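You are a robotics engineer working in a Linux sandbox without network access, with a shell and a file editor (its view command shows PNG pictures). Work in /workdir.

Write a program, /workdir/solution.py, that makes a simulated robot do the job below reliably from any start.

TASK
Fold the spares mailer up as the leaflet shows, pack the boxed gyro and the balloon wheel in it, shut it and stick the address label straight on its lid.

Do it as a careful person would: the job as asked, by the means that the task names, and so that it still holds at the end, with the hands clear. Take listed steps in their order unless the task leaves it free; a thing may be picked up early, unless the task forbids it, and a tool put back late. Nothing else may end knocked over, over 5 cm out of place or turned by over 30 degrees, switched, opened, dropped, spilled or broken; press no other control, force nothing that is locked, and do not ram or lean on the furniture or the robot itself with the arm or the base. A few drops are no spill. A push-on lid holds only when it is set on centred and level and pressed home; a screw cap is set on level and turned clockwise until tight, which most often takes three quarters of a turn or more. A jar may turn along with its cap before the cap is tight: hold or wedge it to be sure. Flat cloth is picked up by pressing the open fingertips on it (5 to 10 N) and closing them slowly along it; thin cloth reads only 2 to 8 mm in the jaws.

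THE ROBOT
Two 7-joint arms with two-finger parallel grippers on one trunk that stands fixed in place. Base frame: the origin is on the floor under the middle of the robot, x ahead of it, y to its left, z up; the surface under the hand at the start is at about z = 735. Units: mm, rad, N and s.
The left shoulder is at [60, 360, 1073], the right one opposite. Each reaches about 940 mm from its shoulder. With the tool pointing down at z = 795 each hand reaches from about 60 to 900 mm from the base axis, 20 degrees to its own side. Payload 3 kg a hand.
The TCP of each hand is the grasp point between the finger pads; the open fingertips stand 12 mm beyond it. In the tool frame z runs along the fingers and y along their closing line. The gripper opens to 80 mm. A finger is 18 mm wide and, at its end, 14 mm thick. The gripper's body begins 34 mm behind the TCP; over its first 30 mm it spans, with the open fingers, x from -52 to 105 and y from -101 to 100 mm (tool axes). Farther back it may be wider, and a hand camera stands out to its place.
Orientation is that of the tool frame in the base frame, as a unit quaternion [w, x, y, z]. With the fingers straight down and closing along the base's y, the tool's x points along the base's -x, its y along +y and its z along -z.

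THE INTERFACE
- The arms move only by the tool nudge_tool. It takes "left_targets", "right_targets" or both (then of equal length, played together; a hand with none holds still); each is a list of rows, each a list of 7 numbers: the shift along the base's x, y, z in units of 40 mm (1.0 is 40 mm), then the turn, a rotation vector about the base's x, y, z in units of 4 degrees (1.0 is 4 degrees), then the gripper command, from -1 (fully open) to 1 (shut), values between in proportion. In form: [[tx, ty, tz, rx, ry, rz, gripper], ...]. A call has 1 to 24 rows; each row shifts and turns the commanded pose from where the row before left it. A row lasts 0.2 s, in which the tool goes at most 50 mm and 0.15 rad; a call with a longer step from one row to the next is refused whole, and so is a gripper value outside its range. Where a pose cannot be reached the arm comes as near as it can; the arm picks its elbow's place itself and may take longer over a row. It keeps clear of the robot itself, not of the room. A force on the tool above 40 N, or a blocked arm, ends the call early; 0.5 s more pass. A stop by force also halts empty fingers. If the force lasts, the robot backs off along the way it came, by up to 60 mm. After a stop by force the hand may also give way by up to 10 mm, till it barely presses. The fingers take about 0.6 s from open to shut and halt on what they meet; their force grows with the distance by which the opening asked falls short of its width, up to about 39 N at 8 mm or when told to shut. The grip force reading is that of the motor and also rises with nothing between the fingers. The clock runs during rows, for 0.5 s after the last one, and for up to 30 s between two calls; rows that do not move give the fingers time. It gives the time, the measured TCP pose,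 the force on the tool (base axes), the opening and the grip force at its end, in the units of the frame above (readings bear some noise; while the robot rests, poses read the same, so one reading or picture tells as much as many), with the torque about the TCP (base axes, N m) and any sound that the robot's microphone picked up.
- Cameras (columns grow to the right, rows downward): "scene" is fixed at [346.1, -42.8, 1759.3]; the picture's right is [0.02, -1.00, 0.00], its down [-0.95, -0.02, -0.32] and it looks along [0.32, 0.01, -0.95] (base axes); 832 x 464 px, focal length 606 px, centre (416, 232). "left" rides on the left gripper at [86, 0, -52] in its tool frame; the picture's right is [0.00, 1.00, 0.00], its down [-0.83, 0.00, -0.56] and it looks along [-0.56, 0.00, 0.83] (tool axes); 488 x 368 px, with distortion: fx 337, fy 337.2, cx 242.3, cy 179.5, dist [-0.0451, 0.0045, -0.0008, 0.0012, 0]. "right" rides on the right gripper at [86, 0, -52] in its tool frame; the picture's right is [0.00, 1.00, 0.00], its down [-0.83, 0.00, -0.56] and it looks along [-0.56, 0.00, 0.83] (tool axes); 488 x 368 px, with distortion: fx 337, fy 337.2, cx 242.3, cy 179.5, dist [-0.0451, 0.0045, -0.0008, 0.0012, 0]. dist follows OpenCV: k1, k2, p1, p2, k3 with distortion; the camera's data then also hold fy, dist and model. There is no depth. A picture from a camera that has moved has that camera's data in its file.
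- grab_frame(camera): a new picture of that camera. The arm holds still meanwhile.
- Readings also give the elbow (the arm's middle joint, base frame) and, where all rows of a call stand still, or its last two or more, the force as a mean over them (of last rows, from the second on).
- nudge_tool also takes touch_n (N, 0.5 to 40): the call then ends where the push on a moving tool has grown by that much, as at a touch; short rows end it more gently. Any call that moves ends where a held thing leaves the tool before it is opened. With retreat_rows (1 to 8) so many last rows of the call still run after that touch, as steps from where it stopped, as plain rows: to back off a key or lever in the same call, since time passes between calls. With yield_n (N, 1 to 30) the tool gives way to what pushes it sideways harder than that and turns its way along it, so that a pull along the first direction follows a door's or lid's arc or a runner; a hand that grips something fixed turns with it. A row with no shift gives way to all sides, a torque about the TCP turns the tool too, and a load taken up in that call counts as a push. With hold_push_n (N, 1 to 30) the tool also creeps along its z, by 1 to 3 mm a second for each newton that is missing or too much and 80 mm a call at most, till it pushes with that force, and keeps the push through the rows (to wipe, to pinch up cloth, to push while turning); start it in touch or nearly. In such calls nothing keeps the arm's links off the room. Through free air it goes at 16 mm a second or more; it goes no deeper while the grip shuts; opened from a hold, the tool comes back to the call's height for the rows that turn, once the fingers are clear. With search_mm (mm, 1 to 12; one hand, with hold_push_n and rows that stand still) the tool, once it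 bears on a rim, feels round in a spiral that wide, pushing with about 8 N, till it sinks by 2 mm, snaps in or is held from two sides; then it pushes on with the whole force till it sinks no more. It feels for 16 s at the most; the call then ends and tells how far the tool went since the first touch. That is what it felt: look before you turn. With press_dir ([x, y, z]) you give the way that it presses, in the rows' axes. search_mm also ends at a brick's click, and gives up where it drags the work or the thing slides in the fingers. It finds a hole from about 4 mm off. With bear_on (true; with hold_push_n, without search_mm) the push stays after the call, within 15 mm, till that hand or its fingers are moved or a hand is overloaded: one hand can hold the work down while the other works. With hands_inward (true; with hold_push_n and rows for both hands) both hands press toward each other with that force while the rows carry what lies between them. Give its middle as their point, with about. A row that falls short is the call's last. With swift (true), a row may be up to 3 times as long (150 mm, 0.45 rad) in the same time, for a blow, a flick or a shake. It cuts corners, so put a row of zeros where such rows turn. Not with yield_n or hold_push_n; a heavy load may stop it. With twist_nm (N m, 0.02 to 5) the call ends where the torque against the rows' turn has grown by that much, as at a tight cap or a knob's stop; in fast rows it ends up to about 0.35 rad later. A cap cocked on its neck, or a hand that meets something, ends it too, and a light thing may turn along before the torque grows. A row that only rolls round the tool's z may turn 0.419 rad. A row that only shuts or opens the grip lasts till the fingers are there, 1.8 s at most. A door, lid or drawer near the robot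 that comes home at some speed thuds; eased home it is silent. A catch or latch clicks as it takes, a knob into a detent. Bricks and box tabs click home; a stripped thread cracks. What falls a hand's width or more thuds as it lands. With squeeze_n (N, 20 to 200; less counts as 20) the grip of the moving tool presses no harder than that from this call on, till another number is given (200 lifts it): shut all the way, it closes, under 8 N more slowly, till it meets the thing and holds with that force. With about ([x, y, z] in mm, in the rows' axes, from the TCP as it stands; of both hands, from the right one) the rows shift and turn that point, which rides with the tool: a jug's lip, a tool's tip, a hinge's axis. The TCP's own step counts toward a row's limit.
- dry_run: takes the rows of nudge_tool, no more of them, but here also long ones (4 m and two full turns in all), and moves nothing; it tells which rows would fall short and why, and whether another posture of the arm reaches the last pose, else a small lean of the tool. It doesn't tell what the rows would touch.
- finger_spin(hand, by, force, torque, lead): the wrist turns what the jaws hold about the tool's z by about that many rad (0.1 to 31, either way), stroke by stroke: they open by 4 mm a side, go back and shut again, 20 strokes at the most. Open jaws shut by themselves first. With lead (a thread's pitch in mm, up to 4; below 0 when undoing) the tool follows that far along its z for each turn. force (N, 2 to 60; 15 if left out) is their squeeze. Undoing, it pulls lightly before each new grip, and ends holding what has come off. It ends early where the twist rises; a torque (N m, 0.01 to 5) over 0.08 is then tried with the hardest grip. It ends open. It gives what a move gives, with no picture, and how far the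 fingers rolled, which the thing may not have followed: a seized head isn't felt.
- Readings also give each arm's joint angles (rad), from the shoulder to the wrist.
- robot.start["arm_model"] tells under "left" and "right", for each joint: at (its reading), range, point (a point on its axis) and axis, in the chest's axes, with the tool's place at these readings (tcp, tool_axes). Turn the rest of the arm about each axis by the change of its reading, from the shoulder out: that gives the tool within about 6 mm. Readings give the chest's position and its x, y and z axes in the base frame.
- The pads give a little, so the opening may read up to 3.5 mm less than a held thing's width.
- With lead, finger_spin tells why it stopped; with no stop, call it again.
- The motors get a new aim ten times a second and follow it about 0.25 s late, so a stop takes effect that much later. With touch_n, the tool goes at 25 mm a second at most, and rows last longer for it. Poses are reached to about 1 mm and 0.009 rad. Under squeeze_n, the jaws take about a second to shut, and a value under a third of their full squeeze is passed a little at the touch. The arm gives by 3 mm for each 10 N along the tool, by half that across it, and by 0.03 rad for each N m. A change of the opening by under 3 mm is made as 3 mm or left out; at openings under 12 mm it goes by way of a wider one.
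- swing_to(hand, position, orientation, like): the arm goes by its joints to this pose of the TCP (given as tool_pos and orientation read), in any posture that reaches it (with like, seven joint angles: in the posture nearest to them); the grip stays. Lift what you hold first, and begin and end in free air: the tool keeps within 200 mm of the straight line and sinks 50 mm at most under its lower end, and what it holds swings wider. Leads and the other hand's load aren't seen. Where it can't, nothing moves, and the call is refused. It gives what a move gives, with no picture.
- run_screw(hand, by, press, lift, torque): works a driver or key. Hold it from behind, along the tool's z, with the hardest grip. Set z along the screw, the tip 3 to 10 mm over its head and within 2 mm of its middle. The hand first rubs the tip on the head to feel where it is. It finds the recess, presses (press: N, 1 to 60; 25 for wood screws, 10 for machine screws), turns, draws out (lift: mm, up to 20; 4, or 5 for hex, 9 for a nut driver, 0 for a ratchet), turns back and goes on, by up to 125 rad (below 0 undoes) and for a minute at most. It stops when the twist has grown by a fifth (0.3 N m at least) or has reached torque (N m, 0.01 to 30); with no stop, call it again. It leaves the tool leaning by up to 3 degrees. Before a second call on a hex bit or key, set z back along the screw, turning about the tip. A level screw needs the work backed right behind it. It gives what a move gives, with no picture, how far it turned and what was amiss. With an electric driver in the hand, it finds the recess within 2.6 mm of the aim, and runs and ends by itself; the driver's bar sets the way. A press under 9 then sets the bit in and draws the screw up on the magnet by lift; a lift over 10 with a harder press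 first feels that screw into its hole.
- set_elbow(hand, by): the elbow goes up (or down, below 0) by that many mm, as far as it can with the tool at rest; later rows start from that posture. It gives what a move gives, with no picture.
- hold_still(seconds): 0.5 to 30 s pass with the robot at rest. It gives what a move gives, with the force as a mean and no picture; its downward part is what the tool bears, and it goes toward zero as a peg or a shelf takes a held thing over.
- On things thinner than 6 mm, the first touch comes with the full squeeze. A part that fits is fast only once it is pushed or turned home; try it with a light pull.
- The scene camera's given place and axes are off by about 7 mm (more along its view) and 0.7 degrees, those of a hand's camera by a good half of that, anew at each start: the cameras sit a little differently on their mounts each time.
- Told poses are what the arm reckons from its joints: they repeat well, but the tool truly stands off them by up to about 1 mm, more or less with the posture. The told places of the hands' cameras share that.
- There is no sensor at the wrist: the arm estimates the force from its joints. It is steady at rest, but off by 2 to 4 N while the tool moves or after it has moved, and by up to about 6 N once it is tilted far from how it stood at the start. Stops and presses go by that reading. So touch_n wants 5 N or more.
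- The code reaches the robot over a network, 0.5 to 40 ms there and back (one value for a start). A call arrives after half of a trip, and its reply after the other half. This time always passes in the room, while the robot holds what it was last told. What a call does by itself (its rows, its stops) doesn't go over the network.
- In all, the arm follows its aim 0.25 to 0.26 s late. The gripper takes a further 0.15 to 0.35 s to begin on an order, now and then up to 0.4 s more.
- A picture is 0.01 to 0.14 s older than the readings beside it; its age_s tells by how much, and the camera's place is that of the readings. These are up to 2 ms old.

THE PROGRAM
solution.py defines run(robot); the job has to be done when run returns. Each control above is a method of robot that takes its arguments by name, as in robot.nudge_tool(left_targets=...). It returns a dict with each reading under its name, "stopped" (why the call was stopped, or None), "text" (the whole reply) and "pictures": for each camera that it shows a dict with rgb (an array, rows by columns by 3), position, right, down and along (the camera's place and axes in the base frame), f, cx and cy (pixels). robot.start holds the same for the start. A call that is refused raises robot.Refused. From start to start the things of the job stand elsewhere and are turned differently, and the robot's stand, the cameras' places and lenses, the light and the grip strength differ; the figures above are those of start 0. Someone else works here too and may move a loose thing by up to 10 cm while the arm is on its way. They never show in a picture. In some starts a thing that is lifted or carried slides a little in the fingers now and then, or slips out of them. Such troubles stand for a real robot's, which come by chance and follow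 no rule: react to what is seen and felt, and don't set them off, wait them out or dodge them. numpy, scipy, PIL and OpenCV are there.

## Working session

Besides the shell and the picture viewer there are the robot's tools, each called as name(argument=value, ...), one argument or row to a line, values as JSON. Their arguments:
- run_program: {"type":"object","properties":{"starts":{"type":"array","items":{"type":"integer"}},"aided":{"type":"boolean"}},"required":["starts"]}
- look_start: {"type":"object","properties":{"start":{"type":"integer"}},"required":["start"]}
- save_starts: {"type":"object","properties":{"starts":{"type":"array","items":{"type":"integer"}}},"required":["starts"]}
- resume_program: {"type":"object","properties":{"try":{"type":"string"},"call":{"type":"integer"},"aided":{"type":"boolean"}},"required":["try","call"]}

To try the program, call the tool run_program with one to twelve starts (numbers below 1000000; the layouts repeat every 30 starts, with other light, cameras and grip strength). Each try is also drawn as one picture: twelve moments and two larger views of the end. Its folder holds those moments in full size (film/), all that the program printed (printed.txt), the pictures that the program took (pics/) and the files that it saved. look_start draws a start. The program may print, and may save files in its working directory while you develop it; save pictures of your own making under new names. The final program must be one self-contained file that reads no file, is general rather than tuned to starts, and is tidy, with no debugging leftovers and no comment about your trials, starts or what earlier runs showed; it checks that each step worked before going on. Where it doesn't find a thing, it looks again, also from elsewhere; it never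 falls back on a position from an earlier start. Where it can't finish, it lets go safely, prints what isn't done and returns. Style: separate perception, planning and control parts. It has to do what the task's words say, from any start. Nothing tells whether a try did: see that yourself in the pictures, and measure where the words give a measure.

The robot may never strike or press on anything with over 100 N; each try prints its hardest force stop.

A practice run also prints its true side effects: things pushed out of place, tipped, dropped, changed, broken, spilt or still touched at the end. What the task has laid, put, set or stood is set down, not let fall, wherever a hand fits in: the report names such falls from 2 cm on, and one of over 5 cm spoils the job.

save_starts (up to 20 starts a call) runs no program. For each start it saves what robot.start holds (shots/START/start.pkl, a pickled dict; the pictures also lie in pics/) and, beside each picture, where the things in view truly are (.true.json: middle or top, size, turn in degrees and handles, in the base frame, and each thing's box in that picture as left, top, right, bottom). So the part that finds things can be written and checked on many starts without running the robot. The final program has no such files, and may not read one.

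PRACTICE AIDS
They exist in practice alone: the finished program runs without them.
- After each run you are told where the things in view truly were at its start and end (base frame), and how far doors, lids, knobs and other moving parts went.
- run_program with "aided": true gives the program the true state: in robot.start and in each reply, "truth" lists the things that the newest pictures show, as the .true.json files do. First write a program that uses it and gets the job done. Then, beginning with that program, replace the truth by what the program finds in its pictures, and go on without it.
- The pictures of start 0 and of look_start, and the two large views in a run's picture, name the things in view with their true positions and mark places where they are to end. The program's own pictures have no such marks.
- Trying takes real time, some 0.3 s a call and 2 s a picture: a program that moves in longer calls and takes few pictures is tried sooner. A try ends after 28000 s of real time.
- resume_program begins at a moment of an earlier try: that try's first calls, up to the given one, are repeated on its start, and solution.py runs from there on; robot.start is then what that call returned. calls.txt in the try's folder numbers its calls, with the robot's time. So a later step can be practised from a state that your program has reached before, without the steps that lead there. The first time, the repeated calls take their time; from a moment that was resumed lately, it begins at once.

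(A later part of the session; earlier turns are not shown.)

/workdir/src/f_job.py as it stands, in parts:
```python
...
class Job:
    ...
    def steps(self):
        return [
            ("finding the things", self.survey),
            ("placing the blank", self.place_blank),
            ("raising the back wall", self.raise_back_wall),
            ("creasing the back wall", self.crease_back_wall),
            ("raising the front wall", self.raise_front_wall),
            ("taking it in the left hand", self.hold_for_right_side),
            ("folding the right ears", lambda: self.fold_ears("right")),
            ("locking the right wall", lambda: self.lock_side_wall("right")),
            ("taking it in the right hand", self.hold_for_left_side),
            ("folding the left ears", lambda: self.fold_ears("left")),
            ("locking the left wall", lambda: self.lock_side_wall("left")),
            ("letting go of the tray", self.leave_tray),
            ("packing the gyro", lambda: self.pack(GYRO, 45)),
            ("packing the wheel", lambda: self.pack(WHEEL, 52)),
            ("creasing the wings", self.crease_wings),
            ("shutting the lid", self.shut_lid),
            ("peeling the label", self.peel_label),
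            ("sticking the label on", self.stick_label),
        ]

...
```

run_program(
  starts=[15,16,17,18,20,21,23,24],
  aided=true,
)

```text
start 15: the program ran to its end; ended at 381 s after 218 calls; force stops 0; side effects: none; picture: runs/078_start15/film.png
truly, at the start (base frame, mm): spares mailer middle [616.0, -11.0, 748.0], turned -90.0 degrees; boxed gyro middle [742.0, 265.0, 755.0], turned 47.0 degrees; spares mailer inside top [620.0, -11.0, 750.0], turned -90.0 degrees; balloon wheel middle [542.0, 259.0, 755.0], turned -130.0 degrees; address label middle [705.0, -355.0, 822.0], turned -90.0 degrees; spares mailer left inner wall middle [614.0, 181.0, 748.0], turned to -0.0 degrees (shut 90.0, open 0.0); spares mailer left wall top middle [615.0, 149.0, 748.0], turned to -0.0 degrees (shut 90.0, open 0.0); spares mailer left outer wall middle [615.0, 117.0, 748.0], turned to 0.0 degrees (shut 90.0, open 0.0); spares mailer left front ear middle [531.0, 109.0, 748.0], turned to -0.0 degrees (shut 90.0, open 0.0); spares mailer left back ear middle [699.0, 110.0, 748.0], turned to 0.0 degrees (shut 90.0, open 0.0); spares mailer right inner wall middle [618.0, -202.0, 748.0], turned to -0.0 degrees (shut 90.0, open 0.0); spares mailer right wall top middle [617.0, -170.0, 748.0], turned to -0.0 degrees (shut 90.0, open 0.0); spares mailer right outer wall middle [617.0, -138.0, 748.0], turned to 0.0 degrees (shut 90.0, open 0.0); spares mailer right back ear middle [701.0, -130.0, 748.0], turned to 0.0 degrees (shut 90.0, open 0.0); label feeder middle [743.0, -355.0, 784.0], turned -90.0 degrees; spares mailer left lid wing middle [785.0, 99.0, 748.0], turned to 0.0 degrees (shut 90.0, open 0.0)
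truly, at the end (base frame, mm): spares mailer middle [565.0, -4.0, 748.0], turned -89.0 degrees; boxed gyro middle [742.0, 265.0, 755.0], turned 47.0 degrees; spares mailer inside top [569.0, -4.0, 750.0], turned -89.0 degrees; balloon wheel middle [542.0, 259.0, 755.0], turned -130.0 degrees; address label middle [705.0, -355.0, 822.0], turned -90.0 degrees; spares mailer left lid wing middle [642.0, 105.0, 858.0], turned to 1.1 degrees (shut 90.0, open 0.0); spares mailer right lid wing middle [645.0, -112.0, 858.0], turned to 0.0 degrees (shut 90.0, open 0.0); spares mailer left wall top middle [564.0, 91.0, 807.0], turned to 82.7 degrees (shut 90.0, open 0.0); spares mailer right wall top middle [566.0, -100.0, 807.0], turned to 82.1 degrees (shut 90.0, open 0.0); spares mailer tuck flap middle [676.0, -3.0, 930.0], turned to -1.0 degrees (shut 90.0, open 0.0); spares mailer left outer wall middle [564.0, 94.0, 778.0], turned to 89.6 degrees (shut 90.0, open 0.0); spares mailer left back ear middle [595.0, 91.0, 776.0], turned to 89.5 degrees (shut 90.0, open 0.0); spares mailer right outer wall middle [566.0, -103.0, 778.0], turned to 89.6 degrees (shut 90.0, open 0.0); spares mailer left inner wall middle [564.0, 87.0, 779.0], turned to 96.5 degrees (shut 90.0, open 0.0); spares mailer right back ear middle [598.0, -99.0, 776.0], turned to 89.5 degrees (shut 90.0, open 0.0); spares mailer right inner wall middle [566.0, -96.0, 779.0], turned to 97.2 degrees (shut 90.0, open 0.0)
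truly, parts that move: spares mailer left inner wall turns from 90 (shut) to 0 (open) degrees: -0 at the start, -0 to 109.6 on the way, 96.5 at the end; spares mailer left wall top turns from 90 (shut) to 0 (open) degrees: -0 at the start, -0.1 to 97.7 on the way, 82.7 at the end; spares mailer left outer wall turns from 90 (shut) to 0 (open) degrees: 0 at the start, 0 to 90.5 on the way, 89.6 at the end; spares mailer left front ear turns from 90 (shut) to 0 (open) degrees: -0 at the start, -0 to 163.9 on the way, 89.5 at the end; spares mailer left back ear turns from 90 (shut) to 0 (open) degrees: 0 at the start, -58.3 to 159.3 on the way, 89.5 at the end; spares mailer right inner wall turns from 90 (shut) to 0 (open) degrees: -0 at the start, -0 to 106.5 on the way, 97.2 at the end; spares mailer right wall top turns from 90 (shut) to 0 (open) degrees: -0 at the start, -0.1 to 93 on the way, 82.1 at the end; spares mailer right outer wall turns from 90 (shut) to 0 (open) degrees: 0 at the start, -0.1 to 90.5 on the way, 89.6 at the end
Stopped while letting go of the tray: the left wall has sprung open.
Not done: letting go of the tray, packing the gyro, packing the wheel, creasing the wings, shutting the lid, peeling the label, sticking the label on

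start 16: the program ran to its end; ended at 652 s after 390 calls; force stops 0; side effects: none; picture: runs/078_start16/film.png
truly, at the start (base frame, mm): spares mailer middle [563.0, -77.0, 748.0], turned -90.0 degrees; boxed gyro middle [711.0, 216.0, 755.0], turned 14.0 degrees; spares mailer inside top [567.0, -77.0, 750.0], turned -90.0 degrees; balloon wheel middle [528.0, 226.0, 755.0], turned -90.0 degrees; address label middle [650.0, -422.0, 822.0], turned -90.0 degrees; spares mailer left inner wall middle [562.0, 115.0, 748.0], turned to -0.0 degrees (shut 90.0, open 0.0); spares mailer left wall top middle [562.0, 83.0, 748.0], turned to -0.0 degrees (shut 90.0, open 0.0); spares mailer left outer wall middle [562.0, 50.0, 748.0], turned to 0.0 degrees (shut 90.0, open 0.0); spares mailer left back ear middle [646.0, 43.0, 748.0], turned to 0.0 degrees (shut 90.0, open 0.0); spares mailer left front ear middle [478.0, 42.0, 748.0], turned to -0.0 degrees (shut 90.0, open 0.0); label feeder middle [688.0, -421.0, 784.0], turned -90.0 degrees; spares mailer right inner wall middle [564.0, -269.0, 748.0], turned to -0.0 degrees (shut 90.0, open 0.0); spares mailer right back ear middle [647.0, -196.0, 748.0], turned to 0.0 degrees (shut 90.0, open 0.0); spares mailer left lid wing middle [733.0, 32.0, 748.0], turned to 0.0 degrees (shut 90.0, open 0.0); spares mailer right wall top middle [563.0, -237.0, 748.0], turned to -0.0 degrees (shut 90.0, open 0.0); spares mailer right outer wall middle [563.0, -205.0, 748.0], turned to 0.0 degrees (shut 90.0, open 0.0)
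truly, at the end (base frame, mm): spares mailer middle [532.0, -71.0, 748.0], turned -87.0 degrees; address label middle [535.0, -94.0, 806.0], turned -88.0 degrees; spares mailer left wall top middle [528.0, 24.0, 807.0], turned to 89.3 degrees (shut 90.0, open 0.0); spares mailer right wall top middle [536.0, -166.0, 807.0], turned to 87.0 degrees (shut 90.0, open 0.0); spares mailer left lid wing middle [529.0, 11.0, 783.0], turned to 103.3 degrees (shut 90.0, open 0.0); spares mailer left outer wall middle [528.0, 27.0, 778.0], turned to 89.5 degrees (shut 90.0, open 0.0); spares mailer left inner wall middle [528.0, 20.0, 778.0], turned to 90.0 degrees (shut 90.0, open 0.0); spares mailer right lid wing middle [536.0, -154.0, 783.0], turned to 101.7 degrees (shut 90.0, open 0.0); spares mailer right outer wall middle [536.0, -170.0, 778.0], turned to 89.5 degrees (shut 90.0, open 0.0); spares mailer right inner wall middle [536.0, -163.0, 778.0], turned to 92.3 degrees (shut 90.0, open 0.0); spares mailer lid middle [533.0, -71.0, 804.0], turned to 91.5 degrees (shut 90.0, open 0.0); spares mailer back wall middle [588.0, -69.0, 778.0], turned to 90.9 degrees (shut 90.0, open 0.0); spares mailer front wall middle [475.0, -74.0, 777.0], turned to 89.3 degrees (shut 90.0, open 0.0); spares mailer tuck flap middle [478.0, -74.0, 776.0], turned to 88.0 degrees (shut 90.0, open 0.0); black project board middle [646.0, -77.0, 741.0], turned -90.0 degrees; label feeder middle [694.0, -421.0, 784.0], turned -90.0 degrees
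truly, parts that move: spares mailer left inner wall turns from 90 (shut) to 0 (open) degrees: -0 at the start, -0 to 134.3 on the way, 90 at the end; spares mailer left wall top turns from 90 (shut) to 0 (open) degrees: -0 at the start, -0 to 91.1 on the way, 89.3 at the end; spares mailer left outer wall turns from 90 (shut) to 0 (open) degrees: 0 at the start, 0 to 90.6 on the way, 89.5 at the end; spares mailer left back ear turns from 90 (shut) to 0 (open) degrees: 0 at the start, -58.7 to 160.5 on the way, 89.5 at the end; spares mailer left front ear turns from 90 (shut) to 0 (open) degrees: -0 at the start, -0 to 164.8 on the way, 89.7 at the end; spares mailer right inner wall turns from 90 (shut) to 0 (open) degrees: -0 at the start, -0 to 97.6 on the way, 92.3 at the end; spares mailer right back ear turns from 90 (shut) to 0 (open) degrees: 0 at the start, -33.4 to 157.9 on the way, 89.5 at the end; spares mailer left lid wing turns from 90 (shut) to 0 (open) degrees: 0 at the start, 0 to 172 on the way, 103.3 at the end
The mailer is packed, shut and labelled.

start 17: the program ran to its end; ended at 653 s after 391 calls; force stops 0; side effects: none; picture: runs/078_start17/film.png
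truly, at the start (base frame, mm): spares mailer middle [561.0, 28.0, 748.0], turned -90.0 degrees; boxed gyro middle [693.0, 280.0, 755.0], turned 85.0 degrees; spares mailer inside top [565.0, 28.0, 750.0], turned -90.0 degrees; balloon wheel middle [582.0, 404.0, 755.0], turned 117.0 degrees; address label middle [649.0, -316.0, 822.0], turned -90.0 degrees; spares mailer left inner wall middle [559.0, 220.0, 748.0], turned to -0.0 degrees (shut 90.0, open 0.0); spares mailer right inner wall middle [562.0, -164.0, 748.0], turned to -0.0 degrees (shut 90.0, open 0.0); spares mailer right wall top middle [562.0, -132.0, 748.0], turned to -0.0 degrees (shut 90.0, open 0.0); spares mailer left wall top middle [560.0, 188.0, 748.0], turned to -0.0 degrees (shut 90.0, open 0.0); spares mailer right outer wall middle [562.0, -100.0, 748.0], turned to 0.0 degrees (shut 90.0, open 0.0); spares mailer right back ear middle [646.0, -91.0, 748.0], turned to 0.0 degrees (shut 90.0, open 0.0); spares mailer left front ear middle [476.0, 147.0, 748.0], turned to -0.0 degrees (shut 90.0, open 0.0); spares mailer left outer wall middle [560.0, 155.0, 748.0], turned to 0.0 degrees (shut 90.0, open 0.0); label feeder middle [687.0, -316.0, 784.0], turned -90.0 degrees; spares mailer right front ear middle [478.0, -92.0, 748.0], turned to -0.0 degrees (shut 90.0, open 0.0); spares mailer right lid wing middle [732.0, -79.0, 748.0], turned to 0.0 degrees (shut 90.0, open 0.0)
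truly, at the end (base frame, mm): spares mailer middle [523.0, 32.0, 748.0], turned -87.0 degrees; address label middle [524.0, 14.0, 806.0], turned -88.0 degrees; spares mailer left wall top middle [518.0, 127.0, 807.0], turned to 86.2 degrees (shut 90.0, open 0.0); spares mailer right wall top middle [528.0, -63.0, 807.0], turned to 88.9 degrees (shut 90.0, open 0.0); spares mailer left lid wing middle [519.0, 114.0, 783.0], turned to 103.2 degrees (shut 90.0, open 0.0); spares mailer right lid wing middle [528.0, -51.0, 783.0], turned to 101.4 degrees (shut 90.0, open 0.0); spares mailer left outer wall middle [518.0, 130.0, 778.0], turned to 89.5 degrees (shut 90.0, open 0.0); spares mailer left inner wall middle [518.0, 123.0, 778.0], turned to 93.1 degrees (shut 90.0, open 0.0); spares mailer right outer wall middle [528.0, -67.0, 778.0], turned to 89.5 degrees (shut 90.0, open 0.0); spares mailer right inner wall middle [528.0, -60.0, 778.0], turned to 90.4 degrees (shut 90.0, open 0.0); spares mailer lid middle [524.0, 32.0, 804.0], turned to 91.5 degrees (shut 90.0, open 0.0); spares mailer back wall middle [579.0, 35.0, 778.0], turned to 90.9 degrees (shut 90.0, open 0.0); spares mailer tuck flap middle [470.0, 29.0, 776.0], turned to 88.0 degrees (shut 90.0, open 0.0); spares mailer front wall middle [466.0, 29.0, 777.0], turned to 89.4 degrees (shut 90.0, open 0.0); black project board middle [644.0, 28.0, 741.0], turned -90.0 degrees; label feeder middle [692.0, -316.0, 784.0], turned -90.0 degrees
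truly, parts that move: spares mailer left inner wall turns from 90 (shut) to 0 (open) degrees: -0 at the start, -0 to 101.4 on the way, 93.1 at the end; spares mailer right inner wall turns from 90 (shut) to 0 (open) degrees: -0 at the start, -0 to 136.3 on the way, 90.4 at the end; spares mailer right wall top turns from 90 (shut) to 0 (open) degrees: -0 at the start, -0 to 91.5 on the way, 88.9 at the end; spares mailer left wall top turns from 90 (shut) to 0 (open) degrees: -0 at the start, -0.1 to 98 on the way, 86.2 at the end; spares mailer right outer wall turns from 90 (shut) to 0 (open) degrees: 0 at the start, -0.2 to 90.6 on the way, 89.5 at the end; spares mailer right back ear turns from 90 (shut) to 0 (open) degrees: 0 at the start, -34 to 160.5 on the way, 89.5 at the end; spares mailer left front ear turns from 90 (shut) to 0 (open) degrees: -0 at the start, -0 to 161.8 on the way, 89.6 at the end; spares mailer left outer wall turns from 90 (shut) to 0 (open) degrees: 0 at the start, 0 to 90.5 on the way, 89.5 at the end
The mailer is packed, shut and labelled.

start 18: the program ran to its end; ended at 644 s after 388 calls; force stops 0; side effects: none; picture: runs/078_start18/film.png
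truly, at the start (base frame, mm): spares mailer middle [610.0, 18.0, 748.0], turned -89.0 degrees; boxed gyro middle [754.0, 418.0, 755.0], turned -148.0 degrees; spares mailer inside top [614.0, 18.0, 750.0], turned -89.0 degrees; balloon wheel middle [584.0, 296.0, 755.0], turned 83.0 degrees; address label middle [700.0, -326.0, 822.0], turned -89.0 degrees; spares mailer right inner wall middle [612.0, -174.0, 748.0], turned to -0.0 degrees (shut 90.0, open 0.0); spares mailer right wall top middle [612.0, -142.0, 748.0], turned to -0.0 degrees (shut 90.0, open 0.0); spares mailer right back ear middle [696.0, -101.0, 748.0], turned to 0.0 degrees (shut 90.0, open 0.0); spares mailer right outer wall middle [612.0, -109.0, 748.0], turned to 0.0 degrees (shut 90.0, open 0.0); label feeder middle [738.0, -326.0, 784.0], turned -89.0 degrees; spares mailer right lid wing middle [782.0, -88.0, 748.0], turned to 0.0 degrees (shut 90.0, open 0.0); spares mailer right front ear middle [527.0, -103.0, 748.0], turned to -0.0 degrees (shut 90.0, open 0.0); spares mailer left inner wall middle [608.0, 210.0, 748.0], turned to -0.0 degrees (shut 90.0, open 0.0); spares mailer left wall top middle [609.0, 178.0, 748.0], turned to -0.0 degrees (shut 90.0, open 0.0); spares mailer back wall middle [696.0, 19.0, 748.0], turned to -0.0 degrees (shut 90.0, open 0.0); spares mailer left outer wall middle [609.0, 146.0, 748.0], turned to 0.0 degrees (shut 90.0, open 0.0)
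truly, at the end (base frame, mm): address label middle [581.0, 3.0, 806.0], turned -88.0 degrees; spares mailer left wall top middle [577.0, 118.0, 807.0], turned to 89.1 degrees (shut 90.0, open 0.0); spares mailer right wall top middle [582.0, -73.0, 807.0], turned to 88.9 degrees (shut 90.0, open 0.0); spares mailer left lid wing middle [578.0, 104.0, 783.0], turned to 103.3 degrees (shut 90.0, open 0.0); spares mailer left outer wall middle [576.0, 121.0, 778.0], turned to 89.5 degrees (shut 90.0, open 0.0); spares mailer right lid wing middle [583.0, -60.0, 783.0], turned to 101.5 degrees (shut 90.0, open 0.0); spares mailer left inner wall middle [577.0, 114.0, 778.0], turned to 90.2 degrees (shut 90.0, open 0.0); spares mailer right outer wall middle [583.0, -76.0, 778.0], turned to 89.5 degrees (shut 90.0, open 0.0); spares mailer right inner wall middle [582.0, -69.0, 778.0], turned to 90.4 degrees (shut 90.0, open 0.0); spares mailer lid middle [580.0, 22.0, 804.0], turned to 91.5 degrees (shut 90.0, open 0.0); spares mailer back wall middle [636.0, 24.0, 778.0], turned to 90.9 degrees (shut 90.0, open 0.0); spares mailer tuck flap middle [526.0, 21.0, 776.0], turned to 88.0 degrees (shut 90.0, open 0.0); spares mailer front wall middle [523.0, 21.0, 777.0], turned to 89.4 degrees (shut 90.0, open 0.0); black project board middle [694.0, 19.0, 741.0], turned -89.0 degrees; label feeder middle [742.0, -325.0, 784.0], turned -90.0 degrees
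truly, parts that move: spares mailer right inner wall turns from 90 (shut) to 0 (open) degrees: -0 at the start, -0 to 135.5 on the way, 90.4 at the end; spares mailer right wall top turns from 90 (shut) to 0 (open) degrees: -0 at the start, -0.1 to 91 on the way, 88.9 at the end; spares mailer right back ear turns from 90 (shut) to 0 (open) degrees: 0 at the start, -33.2 to 161.4 on the way, 89.5 at the end; spares mailer right outer wall turns from 90 (shut) to 0 (open) degrees: 0 at the start, 0 to 90.6 on the way, 89.5 at the end; spares mailer right lid wing turns from 90 (shut) to 0 (open) degrees: 0 at the start, 0 to 172 on the way, 101.5 at the end; spares mailer right front ear turns from 90 (shut) to 0 (open) degrees: -0 at the start, -0 to 162.1 on the way, 89.5 at the end; spares mailer left inner wall turns from 90 (shut) to 0 (open) degrees: -0 at the start, -0 to 133 on the way, 90.2 at the end; spares mailer left wall top turns from 90 (shut) to 0 (open) degrees: -0 at the start, -0.1 to 90.9 on the way, 89.1 at the end
The mailer is packed, shut and labelled.

start 20: the program ran to its end; ended at 631 s after 385 calls; force stops 0; side effects: none; picture: runs/078_start20/film.png
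truly, at the start (base frame, mm): spares mailer middle [563.0, -30.0, 748.0], turned -90.0 degrees; boxed gyro middle [714.0, 261.0, 755.0], turned -96.0 degrees; spares mailer inside top [567.0, -30.0, 750.0], turned -90.0 degrees; balloon wheel middle [490.0, 275.0, 755.0], turned 55.0 degrees; address label middle [649.0, -375.0, 822.0], turned -90.0 degrees; spares mailer left inner wall middle [563.0, 162.0, 748.0], turned to -0.0 degrees (shut 90.0, open 0.0); spares mailer left wall top middle [563.0, 130.0, 748.0], turned to -0.0 degrees (shut 90.0, open 0.0); spares mailer left outer wall middle [563.0, 97.0, 748.0], turned to 0.0 degrees (shut 90.0, open 0.0); spares mailer left front ear middle [479.0, 90.0, 748.0], turned to -0.0 degrees (shut 90.0, open 0.0); spares mailer right inner wall middle [563.0, -222.0, 748.0], turned to -0.0 degrees (shut 90.0, open 0.0); spares mailer right wall top middle [563.0, -190.0, 748.0], turned to -0.0 degrees (shut 90.0, open 0.0); spares mailer right outer wall middle [563.0, -158.0, 748.0], turned to 0.0 degrees (shut 90.0, open 0.0); spares mailer right front ear middle [479.0, -150.0, 748.0], turned to -0.0 degrees (shut 90.0, open 0.0); spares mailer left back ear middle [648.0, 90.0, 748.0], turned to 0.0 degrees (shut 90.0, open 0.0); spares mailer right back ear middle [647.0, -150.0, 748.0], turned to 0.0 degrees (shut 90.0, open 0.0); label feeder middle [687.0, -375.0, 784.0], turned -90.0 degrees
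truly, at the end (base frame, mm): address label middle [534.0, -44.0, 806.0], turned -88.0 degrees; spares mailer right wall top middle [538.0, -118.0, 807.0], turned to 84.1 degrees (shut 90.0, open 0.0); spares mailer left wall top middle [529.0, 72.0, 807.0], turned to 88.6 degrees (shut 90.0, open 0.0); spares mailer left lid wing middle [530.0, 59.0, 783.0], turned to 103.3 degrees (shut 90.0, open 0.0); spares mailer right lid wing middle [538.0, -106.0, 783.0], turned to 101.4 degrees (shut 90.0, open 0.0); spares mailer left outer wall middle [529.0, 75.0, 778.0], turned to 89.5 degrees (shut 90.0, open 0.0); spares mailer right outer wall middle [538.0, -122.0, 778.0], turned to 89.5 degrees (shut 90.0, open 0.0); spares mailer right inner wall middle [538.0, -115.0, 779.0], turned to 95.2 degrees (shut 90.0, open 0.0); spares mailer left inner wall middle [529.0, 68.0, 778.0], turned to 90.7 degrees (shut 90.0, open 0.0); spares mailer lid middle [534.0, -23.0, 804.0], turned to 91.5 degrees (shut 90.0, open 0.0); spares mailer back wall middle [589.0, -21.0, 778.0], turned to 90.9 degrees (shut 90.0, open 0.0); spares mailer tuck flap middle [480.0, -26.0, 776.0], turned to 88.0 degrees (shut 90.0, open 0.0); spares mailer front wall middle [477.0, -26.0, 777.0], turned to 89.4 degrees (shut 90.0, open 0.0); black project board middle [647.0, -30.0, 741.0], turned -90.0 degrees; label feeder middle [691.0, -375.0, 784.0], turned -90.0 degrees
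truly, parts that move: spares mailer left inner wall turns from 90 (shut) to 0 (open) degrees: -0 at the start, -0 to 108.6 on the way, 90.7 at the end; spares mailer left wall top turns from 90 (shut) to 0 (open) degrees: -0 at the start, -0.1 to 98.1 on the way, 88.6 at the end; spares mailer left outer wall turns from 90 (shut) to 0 (open) degrees: 0 at the start, 0 to 90.4 on the way, 89.5 at the end; spares mailer left front ear turns from 90 (shut) to 0 (open) degrees: -0 at the start, -0 to 162.3 on the way, 89.6 at the end; spares mailer right inner wall turns from 90 (shut) to 0 (open) degrees: -0 at the start, -0 to 109.6 on the way, 95.2 at the end; spares mailer right wall top turns from 90 (shut) to 0 (open) degrees: -0 at the start, -0 to 98.5 on the way, 84.1 at the end; spares mailer right outer wall turns from 90 (shut) to 0 (open) degrees: 0 at the start, 0 to 90.5 on the way, 89.5 at the end; spares mailer right front ear turns from 90 (shut) to 0 (open) degrees: -0 at the start, -0 to 164 on the way, 89.5 at the end
The mailer is packed, shut and labelled.

start 21: the program ran to its end; ended at 660 s after 390 calls; force stops 0; side effects: none; picture: runs/078_start21/film.png
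truly, at the start (base frame, mm): spares mailer middle [572.0, -70.0, 748.0], turned -90.0 degrees; boxed gyro middle [693.0, 286.0, 755.0], turned 20.0 degrees; spares mailer inside top [576.0, -70.0, 750.0], turned -90.0 degrees; balloon wheel middle [592.0, 328.0, 755.0], turned 145.0 degrees; address label middle [658.0, -415.0, 822.0], turned -90.0 degrees; spares mailer left inner wall middle [572.0, 122.0, 748.0], turned to -0.0 degrees (shut 90.0, open 0.0); spares mailer left front ear middle [488.0, 50.0, 748.0], turned to -0.0 degrees (shut 90.0, open 0.0); spares mailer left wall top middle [572.0, 90.0, 748.0], turned to -0.0 degrees (shut 90.0, open 0.0); spares mailer left outer wall middle [572.0, 58.0, 748.0], turned to 0.0 degrees (shut 90.0, open 0.0); spares mailer right front ear middle [488.0, -190.0, 748.0], turned to -0.0 degrees (shut 90.0, open 0.0); spares mailer left back ear middle [656.0, 50.0, 748.0], turned to 0.0 degrees (shut 90.0, open 0.0); spares mailer right wall top middle [572.0, -230.0, 748.0], turned to -0.0 degrees (shut 90.0, open 0.0); spares mailer right outer wall middle [572.0, -198.0, 748.0], turned to 0.0 degrees (shut 90.0, open 0.0); spares mailer right inner wall middle [572.0, -262.0, 748.0], turned to -0.0 degrees (shut 90.0, open 0.0); spares mailer front wall middle [487.0, -70.0, 748.0], turned to 0.0 degrees (shut 90.0, open 0.0); spares mailer right back ear middle [656.0, -190.0, 748.0], turned to 0.0 degrees (shut 90.0, open 0.0)
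truly, at the end (base frame, mm): address label middle [545.0, -86.0, 806.0], turned -88.0 degrees; spares mailer right wall top middle [548.0, -163.0, 807.0], turned to 88.7 degrees (shut 90.0, open 0.0); spares mailer left wall top middle [538.0, 27.0, 807.0], turned to 88.5 degrees (shut 90.0, open 0.0); spares mailer right lid wing middle [548.0, -151.0, 783.0], turned to 101.5 degrees (shut 90.0, open 0.0); spares mailer left lid wing middle [539.0, 14.0, 783.0], turned to 103.2 degrees (shut 90.0, open 0.0); spares mailer right outer wall middle [548.0, -167.0, 778.0], turned to 89.5 degrees (shut 90.0, open 0.0); spares mailer left outer wall middle [537.0, 30.0, 778.0], turned to 89.5 degrees (shut 90.0, open 0.0); spares mailer right inner wall middle [547.0, -159.0, 778.0], turned to 90.5 degrees (shut 90.0, open 0.0); spares mailer left inner wall middle [538.0, 23.0, 778.0], turned to 90.7 degrees (shut 90.0, open 0.0); spares mailer lid middle [543.0, -68.0, 804.0], turned to 91.5 degrees (shut 90.0, open 0.0); spares mailer front wall middle [486.0, -71.0, 777.0], turned to 89.3 degrees (shut 90.0, open 0.0); spares mailer tuck flap middle [489.0, -71.0, 776.0], turned to 88.0 degrees (shut 90.0, open 0.0); spares mailer back wall middle [599.0, -65.0, 778.0], turned to 90.9 degrees (shut 90.0, open 0.0); black project board middle [655.0, -70.0, 741.0], turned -90.0 degrees; label feeder middle [701.0, -415.0, 784.0], turned -90.0 degrees
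truly, parts that move: spares mailer left inner wall turns from 90 (shut) to 0 (open) degrees: -0 at the start, -0 to 135.4 on the way, 90.7 at the end; spares mailer left front ear turns from 90 (shut) to 0 (open) degrees: -0 at the start, -0 to 165.1 on the way, 89.7 at the end; spares mailer left wall top turns from 90 (shut) to 0 (open) degrees: -0 at the start, -0.1 to 90.5 on the way, 88.5 at the end; spares mailer left outer wall turns from 90 (shut) to 0 (open) degrees: 0 at the start, 0 to 90.6 on the way, 89.5 at the end; spares mailer right front ear turns from 90 (shut) to 0 (open) degrees: -0 at the start, -0 to 162.7 on the way, 89.5 at the end; spares mailer left back ear turns from 90 (shut) to 0 (open) degrees: 0 at the start, -58.7 to 158.7 on the way, 89.5 at the end; spares mailer right wall top turns from 90 (shut) to 0 (open) degrees: -0 at the start, -0.1 to 90.9 on the way, 88.7 at the end; spares mailer right outer wall turns from 90 (shut) to 0 (open) degrees: 0 at the start, 0 to 90.6 on the way, 89.5 at the end
The mailer is packed, shut and labelled.

start 23: the program ran to its end; ended at 639 s after 391 calls; force stops 0; side effects: none; picture: runs/078_start23/film.png
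truly, at the start (base frame, mm): spares mailer middle [569.0, -39.0, 748.0], turned -90.0 degrees; boxed gyro middle [720.0, 360.0, 755.0], turned 149.0 degrees; spares mailer inside top [573.0, -39.0, 750.0], turned -90.0 degrees; balloon wheel middle [627.0, 290.0, 755.0], turned 31.0 degrees; address label middle [653.0, -385.0, 822.0], turned -90.0 degrees; spares mailer left inner wall middle [570.0, 153.0, 748.0], turned to -0.0 degrees (shut 90.0, open 0.0); spares mailer right wall top middle [568.0, -199.0, 748.0], turned to -0.0 degrees (shut 90.0, open 0.0); spares mailer right outer wall middle [568.0, -166.0, 748.0], turned to 0.0 degrees (shut 90.0, open 0.0); spares mailer right inner wall middle [568.0, -231.0, 748.0], turned to -0.0 degrees (shut 90.0, open 0.0); spares mailer right back ear middle [653.0, -159.0, 748.0], turned to 0.0 degrees (shut 90.0, open 0.0); spares mailer left wall top middle [570.0, 121.0, 748.0], turned to -0.0 degrees (shut 90.0, open 0.0); spares mailer right front ear middle [484.0, -158.0, 748.0], turned to -0.0 degrees (shut 90.0, open 0.0); spares mailer right lid wing middle [739.0, -148.0, 748.0], turned to 0.0 degrees (shut 90.0, open 0.0); spares mailer left outer wall middle [570.0, 89.0, 748.0], turned to 0.0 degrees (shut 90.0, open 0.0); label feeder middle [691.0, -385.0, 784.0], turned -90.0 degrees; spares mailer back wall middle [655.0, -40.0, 748.0], turned to -0.0 degrees (shut 90.0, open 0.0)
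truly, at the end (base frame, mm): address label middle [536.0, -57.0, 806.0], turned -88.0 degrees; spares mailer left wall top middle [531.0, 59.0, 807.0], turned to 88.8 degrees (shut 90.0, open 0.0); spares mailer right wall top middle [537.0, -132.0, 807.0], turned to 82.0 degrees (shut 90.0, open 0.0); spares mailer left lid wing middle [532.0, 46.0, 783.0], turned to 103.2 degrees (shut 90.0, open 0.0); spares mailer right lid wing middle [537.0, -119.0, 783.0], turned to 101.5 degrees (shut 90.0, open 0.0); spares mailer left outer wall middle [531.0, 62.0, 778.0], turned to 89.5 degrees (shut 90.0, open 0.0); spares mailer right outer wall middle [537.0, -135.0, 778.0], turned to 89.6 degrees (shut 90.0, open 0.0); spares mailer left inner wall middle [531.0, 55.0, 778.0], turned to 90.5 degrees (shut 90.0, open 0.0); spares mailer right inner wall middle [537.0, -128.0, 779.0], turned to 97.2 degrees (shut 90.0, open 0.0); spares mailer lid middle [534.0, -37.0, 804.0], turned to 91.5 degrees (shut 90.0, open 0.0); spares mailer back wall middle [590.0, -35.0, 778.0], turned to 90.9 degrees (shut 90.0, open 0.0); spares mailer front wall middle [477.0, -38.0, 777.0], turned to 89.4 degrees (shut 90.0, open 0.0); spares mailer tuck flap middle [480.0, -38.0, 776.0], turned to 88.0 degrees (shut 90.0, open 0.0); black project board middle [653.0, -40.0, 741.0], turned -90.0 degrees; label feeder middle [692.0, -385.0, 784.0], turned -90.0 degrees
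truly, parts that move: spares mailer left inner wall turns from 90 (shut) to 0 (open) degrees: -0 at the start, -0 to 133.3 on the way, 90.5 at the end; spares mailer right wall top turns from 90 (shut) to 0 (open) degrees: -0 at the start, -0 to 98.3 on the way, 82 at the end; spares mailer right outer wall turns from 90 (shut) to 0 (open) degrees: 0 at the start, 0 to 90.5 on the way, 89.6 at the end; spares mailer right inner wall turns from 90 (shut) to 0 (open) degrees: -0 at the start, -0 to 107.1 on the way, 97.2 at the end; spares mailer right back ear turns from 90 (shut) to 0 (open) degrees: 0 at the start, -32.2 to 159.9 on the way, 89.5 at the end; spares mailer left wall top turns from 90 (shut) to 0 (open) degrees: -0 at the start, -0 to 90.8 on the way, 88.8 at the end; spares mailer right front ear turns from 90 (shut) to 0 (open) degrees: -0 at the start, -0 to 159.1 on the way, 89.5 at the end; spares mailer right lid wing turns from 90 (shut) to 0 (open) degrees: 0 at the start, 0 to 172 on the way, 101.5 at the end
The mailer is packed, shut and labelled.

start 24: the program ran to its end; ended at 679 s after 416 calls; force stops 0; side effects: none; picture: runs/078_start24/film.png
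truly, at the start (base frame, mm): spares mailer middle [563.0, 30.0, 748.0], turned -89.0 degrees; boxed gyro middle [723.0, 332.0, 755.0], turned -88.0 degrees; spares mailer inside top [567.0, 30.0, 750.0], turned -89.0 degrees; balloon wheel middle [476.0, 295.0, 755.0], turned -151.0 degrees; address label middle [654.0, -314.0, 822.0], turned -89.0 degrees; spares mailer left front ear middle [478.0, 148.0, 748.0], turned to -0.0 degrees (shut 90.0, open 0.0); spares mailer left inner wall middle [561.0, 221.0, 748.0], turned to -0.0 degrees (shut 90.0, open 0.0); spares mailer left wall top middle [561.0, 190.0, 748.0], turned to -0.0 degrees (shut 90.0, open 0.0); spares mailer left outer wall middle [562.0, 157.0, 748.0], turned to 0.0 degrees (shut 90.0, open 0.0); spares mailer right front ear middle [481.0, -91.0, 748.0], turned to -0.0 degrees (shut 90.0, open 0.0); spares mailer left back ear middle [646.0, 151.0, 748.0], turned to 0.0 degrees (shut 90.0, open 0.0); spares mailer right outer wall middle [565.0, -98.0, 748.0], turned to 0.0 degrees (shut 90.0, open 0.0); spares mailer right wall top middle [566.0, -130.0, 748.0], turned to -0.0 degrees (shut 90.0, open 0.0); spares mailer right inner wall middle [566.0, -162.0, 748.0], turned to -0.0 degrees (shut 90.0, open 0.0); spares mailer front wall middle [478.0, 29.0, 748.0], turned to 0.0 degrees (shut 90.0, open 0.0); spares mailer right back ear middle [649.0, -89.0, 748.0], turned to 0.0 degrees (shut 90.0, open 0.0)
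truly, at the end (base frame, mm): address label middle [532.0, 13.0, 806.0], turned -88.0 degrees; spares mailer left wall top middle [527.0, 130.0, 807.0], turned to 86.8 degrees (shut 90.0, open 0.0); spares mailer right wall top middle [535.0, -60.0, 807.0], turned to 89.6 degrees (shut 90.0, open 0.0); spares mailer left lid wing middle [528.0, 117.0, 783.0], turned to 103.3 degrees (shut 90.0, open 0.0); spares mailer left outer wall middle [527.0, 133.0, 778.0], turned to 89.5 degrees (shut 90.0, open 0.0); spares mailer left inner wall middle [527.0, 126.0, 778.0], turned to 92.5 degrees (shut 90.0, open 0.0); spares mailer right lid wing middle [535.0, -48.0, 783.0], turned to 101.6 degrees (shut 90.0, open 0.0); spares mailer right outer wall middle [535.0, -64.0, 778.0], turned to 89.5 degrees (shut 90.0, open 0.0); spares mailer right inner wall middle [535.0, -57.0, 778.0], turned to 89.7 degrees (shut 90.0, open 0.0); spares mailer lid middle [532.0, 35.0, 804.0], turned to 91.5 degrees (shut 90.0, open 0.0); spares mailer back wall middle [587.0, 37.0, 778.0], turned to 90.9 degrees (shut 90.0, open 0.0); spares mailer tuck flap middle [477.0, 33.0, 776.0], turned to 88.0 degrees (shut 90.0, open 0.0); spares mailer front wall middle [474.0, 32.0, 777.0], turned to 89.3 degrees (shut 90.0, open 0.0); black project board middle [647.0, 31.0, 741.0], turned -89.0 degrees; label feeder middle [693.0, -314.0, 784.0], turned -89.0 degrees
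truly, parts that move: spares mailer left front ear turns from 90 (shut) to 0 (open) degrees: -0 at the start, -0 to 161.5 on the way, 89.6 at the end; spares mailer left inner wall turns from 90 (shut) to 0 (open) degrees: -0 at the start, -0 to 109.8 on the way, 92.5 at the end; spares mailer left wall top turns from 90 (shut) to 0 (open) degrees: -0 at the start, -0 to 98.4 on the way, 86.8 at the end; spares mailer left outer wall turns from 90 (shut) to 0 (open) degrees: 0 at the start, 0 to 90.4 on the way, 89.5 at the end; spares mailer right front ear turns from 90 (shut) to 0 (open) degrees: -0 at the start, -0 to 162 on the way, 89.5 at the end; spares mailer left back ear turns from 90 (shut) to 0 (open) degrees: 0 at the start, -58 to 159 on the way, 89.5 at the end; spares mailer right outer wall turns from 90 (shut) to 0 (open) degrees: 0 at the start, 0 to 90.6 on the way, 89.5 at the end; spares mailer right wall top turns from 90 (shut) to 0 (open) degrees: -0 at the start, -0 to 90.7 on the way, 89.6 at the end
The mailer is packed, shut and labelled.
```

```bash
cd /workdir; for s in 15 16 17 18 20 21 23 24; do echo "#### $s"; grep -n -E "PALM|heard|== lock|== taking it in the right|== letting" runs/078_start$s/log.txt | sed 's/gyro\[[^]]*\]//; s/wheel\[[^]]*\]//; s/  */ /g; s/lock_side_wall/lsw/' | cut -c1-170; done
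```

```text
#### 15
106:== locking the right wall after call 114
118: PALM right o90.1 t73.8 i106.5 tab v91.59 z0.44 palm v94.8 z67.4 w9.1 ff41.5 fz8
120:127 t227 lsw:9 r 585,-14,748 y1 t0 Ri=100 Rt=80 | l[-2,0,15] w2 r[-5,-3,24] w9 s57 heard: click, click 
125: PALM right o90.3 t82.1 i98.4 tab v91.59 z-0.57 palm v94.3 z60.2 w9.4 ff22.0 fz28
130:== taking it in the right hand after call 136
166:== locking the left wall after call 171
181: PALM left o90.3 t70.4 i109.6 tab v91.40 z0.81 palm v94.6 z69.6 w8.8 ff41.2 fz10
183:187 t341 lsw:9 l 682,-89,748 y0 t0 Li=100 Lo=90 Lt=80 | l[-8,4,25] w9 s17 r[3,0,14] w2 heard: click, click 
190: PALM left o90.2 t82.7 i97.7 tab v91.48 z-0.63 palm v94.3 z60.3 w9.4 ff21.8 fz28
195:== letting go of the tray after call 198
#### 16
107:== locking the right wall after call 115
123:131 t234 lsw:9 w 529,-81,748 y0 t0 B=88 Ri=98 Rt=83 | l[-1,-1,11] w2 r[-1,-3,13] w9 heard: click, click 
124: PALM right o90.4 t82.8 i97.6 tab v91.48 z-0.67 palm v94.8 z68.4 w9.2 ff36.5 fz13
131: PALM right o90.4 t86.7 i93.7 tab v91.44 z-1.14 palm v94.7 z59.4 w9.2 ff19.1 fz30
136:== taking it in the right hand after call 142
175:== locking the left wall after call 180
188: PALM left o90.5 t56.9 i122.4 tab v91.38 z2.27 palm v95.2 z65.2 w8.8 ff36.5 fz4
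194: PALM left o90.4 t61.1 i118.5 tab v91.44 z1.84 palm v94.9 z62.3 w8.8 ff19.9 fz28
199:202 t369 lsw:9 l 662,-150,748 y1 t0 Li=99 | l[-4,-8,16] w36 s16 r[3,8,10] w3 heard: click, click 
204: PALM left o89.5 t91.1 i89.4 tab v91.51 z-1.58 palm v100.9 z58.9 w36.0 ff0.1 fz28
209:== letting go of the tray after call 211
#### 17
105:== locking the right wall after call 113
119: PALM right o90.6 t55.1 i123.9 tab v91.19 z2.44 palm v95.9 z65.0 w8.7 ff31.0 fz3
124: PALM right o90.4 t61.0 i118.6 tab v91.45 z1.85 palm v95.4 z62.3 w9.0 ff19.7 fz29
128:134 t246 lsw:9 r 526,19,748 y0 t0 Ri=99 Rt=82 label[650, -317, 822, 0, 0] | l[3,-9,12] w2 r[-2,16,9] w38 s54 heard: click, click 
133: PALM right o89.5 t91.5 i88.9 tab v91.41 z-1.62 palm v101.5 z59.1 w36.1 ff0.0 fz31
138:== taking it in the right hand after call 143
177:== locking the left wall after call 181
198: PALM left o89.7 t79.0 i101.4 tab v91.55 z-0.13 palm v95.3 z71.0 w9.2 ff37.8 fz1
199:202 t370 lsw:9 l 678,-49,748 y0 t0 Li=97 Lt=84 | l[-6,6,24] w9 s18 r[1,-1,13] w2 heard: click, click 
206: PALM left o90.1 t86.0 i94.5 tab v91.54 z-1.02 palm v94.1 z59.7 w9.2 ff19.4 fz28
211:== letting go of the tray after call 213
#### 18
105:== locking the right wall after call 113
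117: PALM right o90.5 t52.4 i124.4 tab v89.08 z2.79 palm v94.8 z64.7 w10.2 ff15.5 fz4
123: PALM right o90.4 t60.7 i118.9 tab v91.46 z1.88 palm v95.0 z62.7 w9.0 ff22.6 fz28
127:133 t238 lsw:9 r 577,11,748 y1 t0 Ri=100 Rt=81 | l[2,-5,13] w3 r[-4,14,12] w38 s51 heard: click, click 
131: PALM right o89.5 t91.0 i89.5 tab v91.51 z-1.56 palm v99.3 z59.2 w36.2 ff0.0 fz28
136:== taking it in the right hand after call 141
172:== locking the left wall after call 176
187: PALM left o90.6 t53.6 i124.6 tab v90.45 z2.60 palm v94.8 z63.9 w9.3 ff24.0 fz0
194: PALM left o90.4 t60.8 i118.8 tab v91.46 z1.87 palm v94.3 z62.3 w9.0 ff24.2 fz28
198:200 t363 lsw:9 l 682,-56,748 y1 t0 Li=100 Lt=80 | l[0,-14,6] w38 s12 r[1,8,13] w3 heard: click, click 
204: PALM left o89.5 t90.9 i89.6 tab v91.51 z-1.55 palm v101.7 z59.3 w35.8 ff0.0 fz30
209:== letting go of the tray after call 210
#### 20
105:== locking the right wall after call 113
121: PALM right o90.3 t70.5 i109.6 tab v91.50 z0.80 palm v96.0 z65.7 w9.1 ff36.9 fz5
122:129 t228 lsw:9 r 532,-36,748 y0 t0 Ri=100 Rt=81 | l[3,2,16] w2 r[-6,-2,23] w10 s56 heard: click, click 
126: PALM right o89.9 t83.9 i96.5 tab v91.46 z-0.74 palm v96.2 z60.1 w9.1 ff19.2 fz29
131:== taking it in the right hand after call 137
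169:== locking the left wall after call 174
184: PALM left o90.0 t71.6 i108.6 tab v91.57 z0.71 palm v95.7 z68.8 w9.1 ff37.0 fz7
186:190 t339 lsw:9 l 674,-109,748 y0 t0 Li=100 Lt=81 | l[-5,5,20] w10 s18 r[1,-3,14] w3 heard: click, click 
193: PALM left o90.1 t89.6 i90.9 tab v91.53 z-1.46 palm v95.3 z58.7 w9.1 ff19.9 fz30
198:== letting go of the tray after call 201
#### 21
106:== locking the right wall after call 114
118: PALM right o90.6 t52.0 i125.2 tab v89.52 z2.79 palm v94.8 z64.9 w9.7 ff23.4 fz3
122: PALM right o90.4 t60.4 i119.1 tab v91.38 z1.91 palm v94.8 z64.4 w9.0 ff24.4 fz28
126:132 t242 lsw:9 r 537,-76,748 y-1 t0 Ri=100 Rt=81 | l[3,-6,15] w2 r[-1,18,9] w39 s53 heard: click, click 
131: PALM right o89.5 t90.9 i89.5 tab v91.41 z-1.55 palm v100.4 z59.0 w35.9 ff0.1 fz29
136:== taking it in the right hand after call 141
174:== locking the left wall after call 178
191: PALM left o90.6 t52.4 i125.1 tab v89.81 z2.74 palm v95.0 z65.0 w9.7 ff24.5 fz5
197: PALM left o90.4 t60.3 i119.2 tab v91.38 z1.92 palm v94.7 z64.4 w9.0 ff23.9 fz29
202:204 t377 lsw:9 l 662,-144,748 y0 t0 Li=98 Lt=81 | l[-6,-2,17] w36 s17 r[4,8,14] w2 heard: click, click 
207: PALM left o89.6 t90.5 i90.0 tab v91.51 z-1.51 palm v102.5 z59.3 w35.9 ff0.0 fz29
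212:== letting go of the tray after call 213
#### 23
107:== locking the right wall after call 115
121: PALM right o90.0 t73.0 i107.1 tab v91.41 z0.55 palm v94.1 z68.8 w9.2 ff13.6 fz11
122:129 t230 lsw:9 r 537,-42,748 y-1 t0 Ri=99 Rt=82 | l[1,-1,14] w2 r[-7,-6,30] w10 s57 heard: click, click 
124: PALM right o90.4 t81.5 i98.9 tab v91.50 z-0.51 palm v93.6 z64.2 w9.2 ff20.5 fz27
129:== taking it in the right hand after call 135
167:== locking the left wall after call 172
182: PALM left o90.6 t54.9 i124.1 tab v91.20 z2.46 palm v95.1 z64.0 w8.7 ff34.4 fz1
191: PALM left o90.4 t61.2 i118.4 tab v91.43 z1.83 palm v94.6 z61.0 w9.0 ff20.9 fz28
196:199 t361 lsw:9 l 670,-114,748 y0 t0 Li=99 Lt=80 | l[-4,-8,13] w36 s18 r[3,8,12] w2 heard: click, click 
201: PALM left o89.5 t90.8 i89.7 tab v91.51 z-1.54 palm v102.8 z58.1 w35.8 ff0.0 fz28
206:== letting go of the tray after call 208
#### 24
104:== locking the right wall after call 112
118: PALM right o90.5 t56.4 i122.9 tab v91.42 z2.32 palm v93.9 z64.2 w8.5 ff40.7 fz3
122: PALM right o90.4 t61.0 i118.6 tab v91.45 z1.85 palm v93.5 z63.3 w8.8 ff21.3 fz28
126:132 t243 lsw:9 r 530,23,748 y0 t0 Ri=98 Rt=82 | l[1,-9,9] w3 r[-4,19,13] w38 s53 heard: click, click 
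130: PALM right o89.4 t90.7 i88.6 tab v90.25 z-1.50 palm v98.7 z60.2 w36.0 ff0.1 fz28
135:== taking it in the right hand after call 140
174:== locking the left wall after call 178
191: PALM left o90.3 t70.4 i109.7 tab v91.51 z0.81 palm v94.3 z69.3 w8.8 ff41.0 fz12
193:196 t358 lsw:9 l 681,-47,748 y0 t0 Li=100 Lt=80 | l[-10,6,26] w10 s18 r[3,1,13] w3 heard: click, click 
200: PALM left o90.3 t86.8 i93.7 tab v91.54 z-1.14 palm v93.9 z59.5 w9.2 ff22.0 fz28
205:== letting go of the tray after call 207
```

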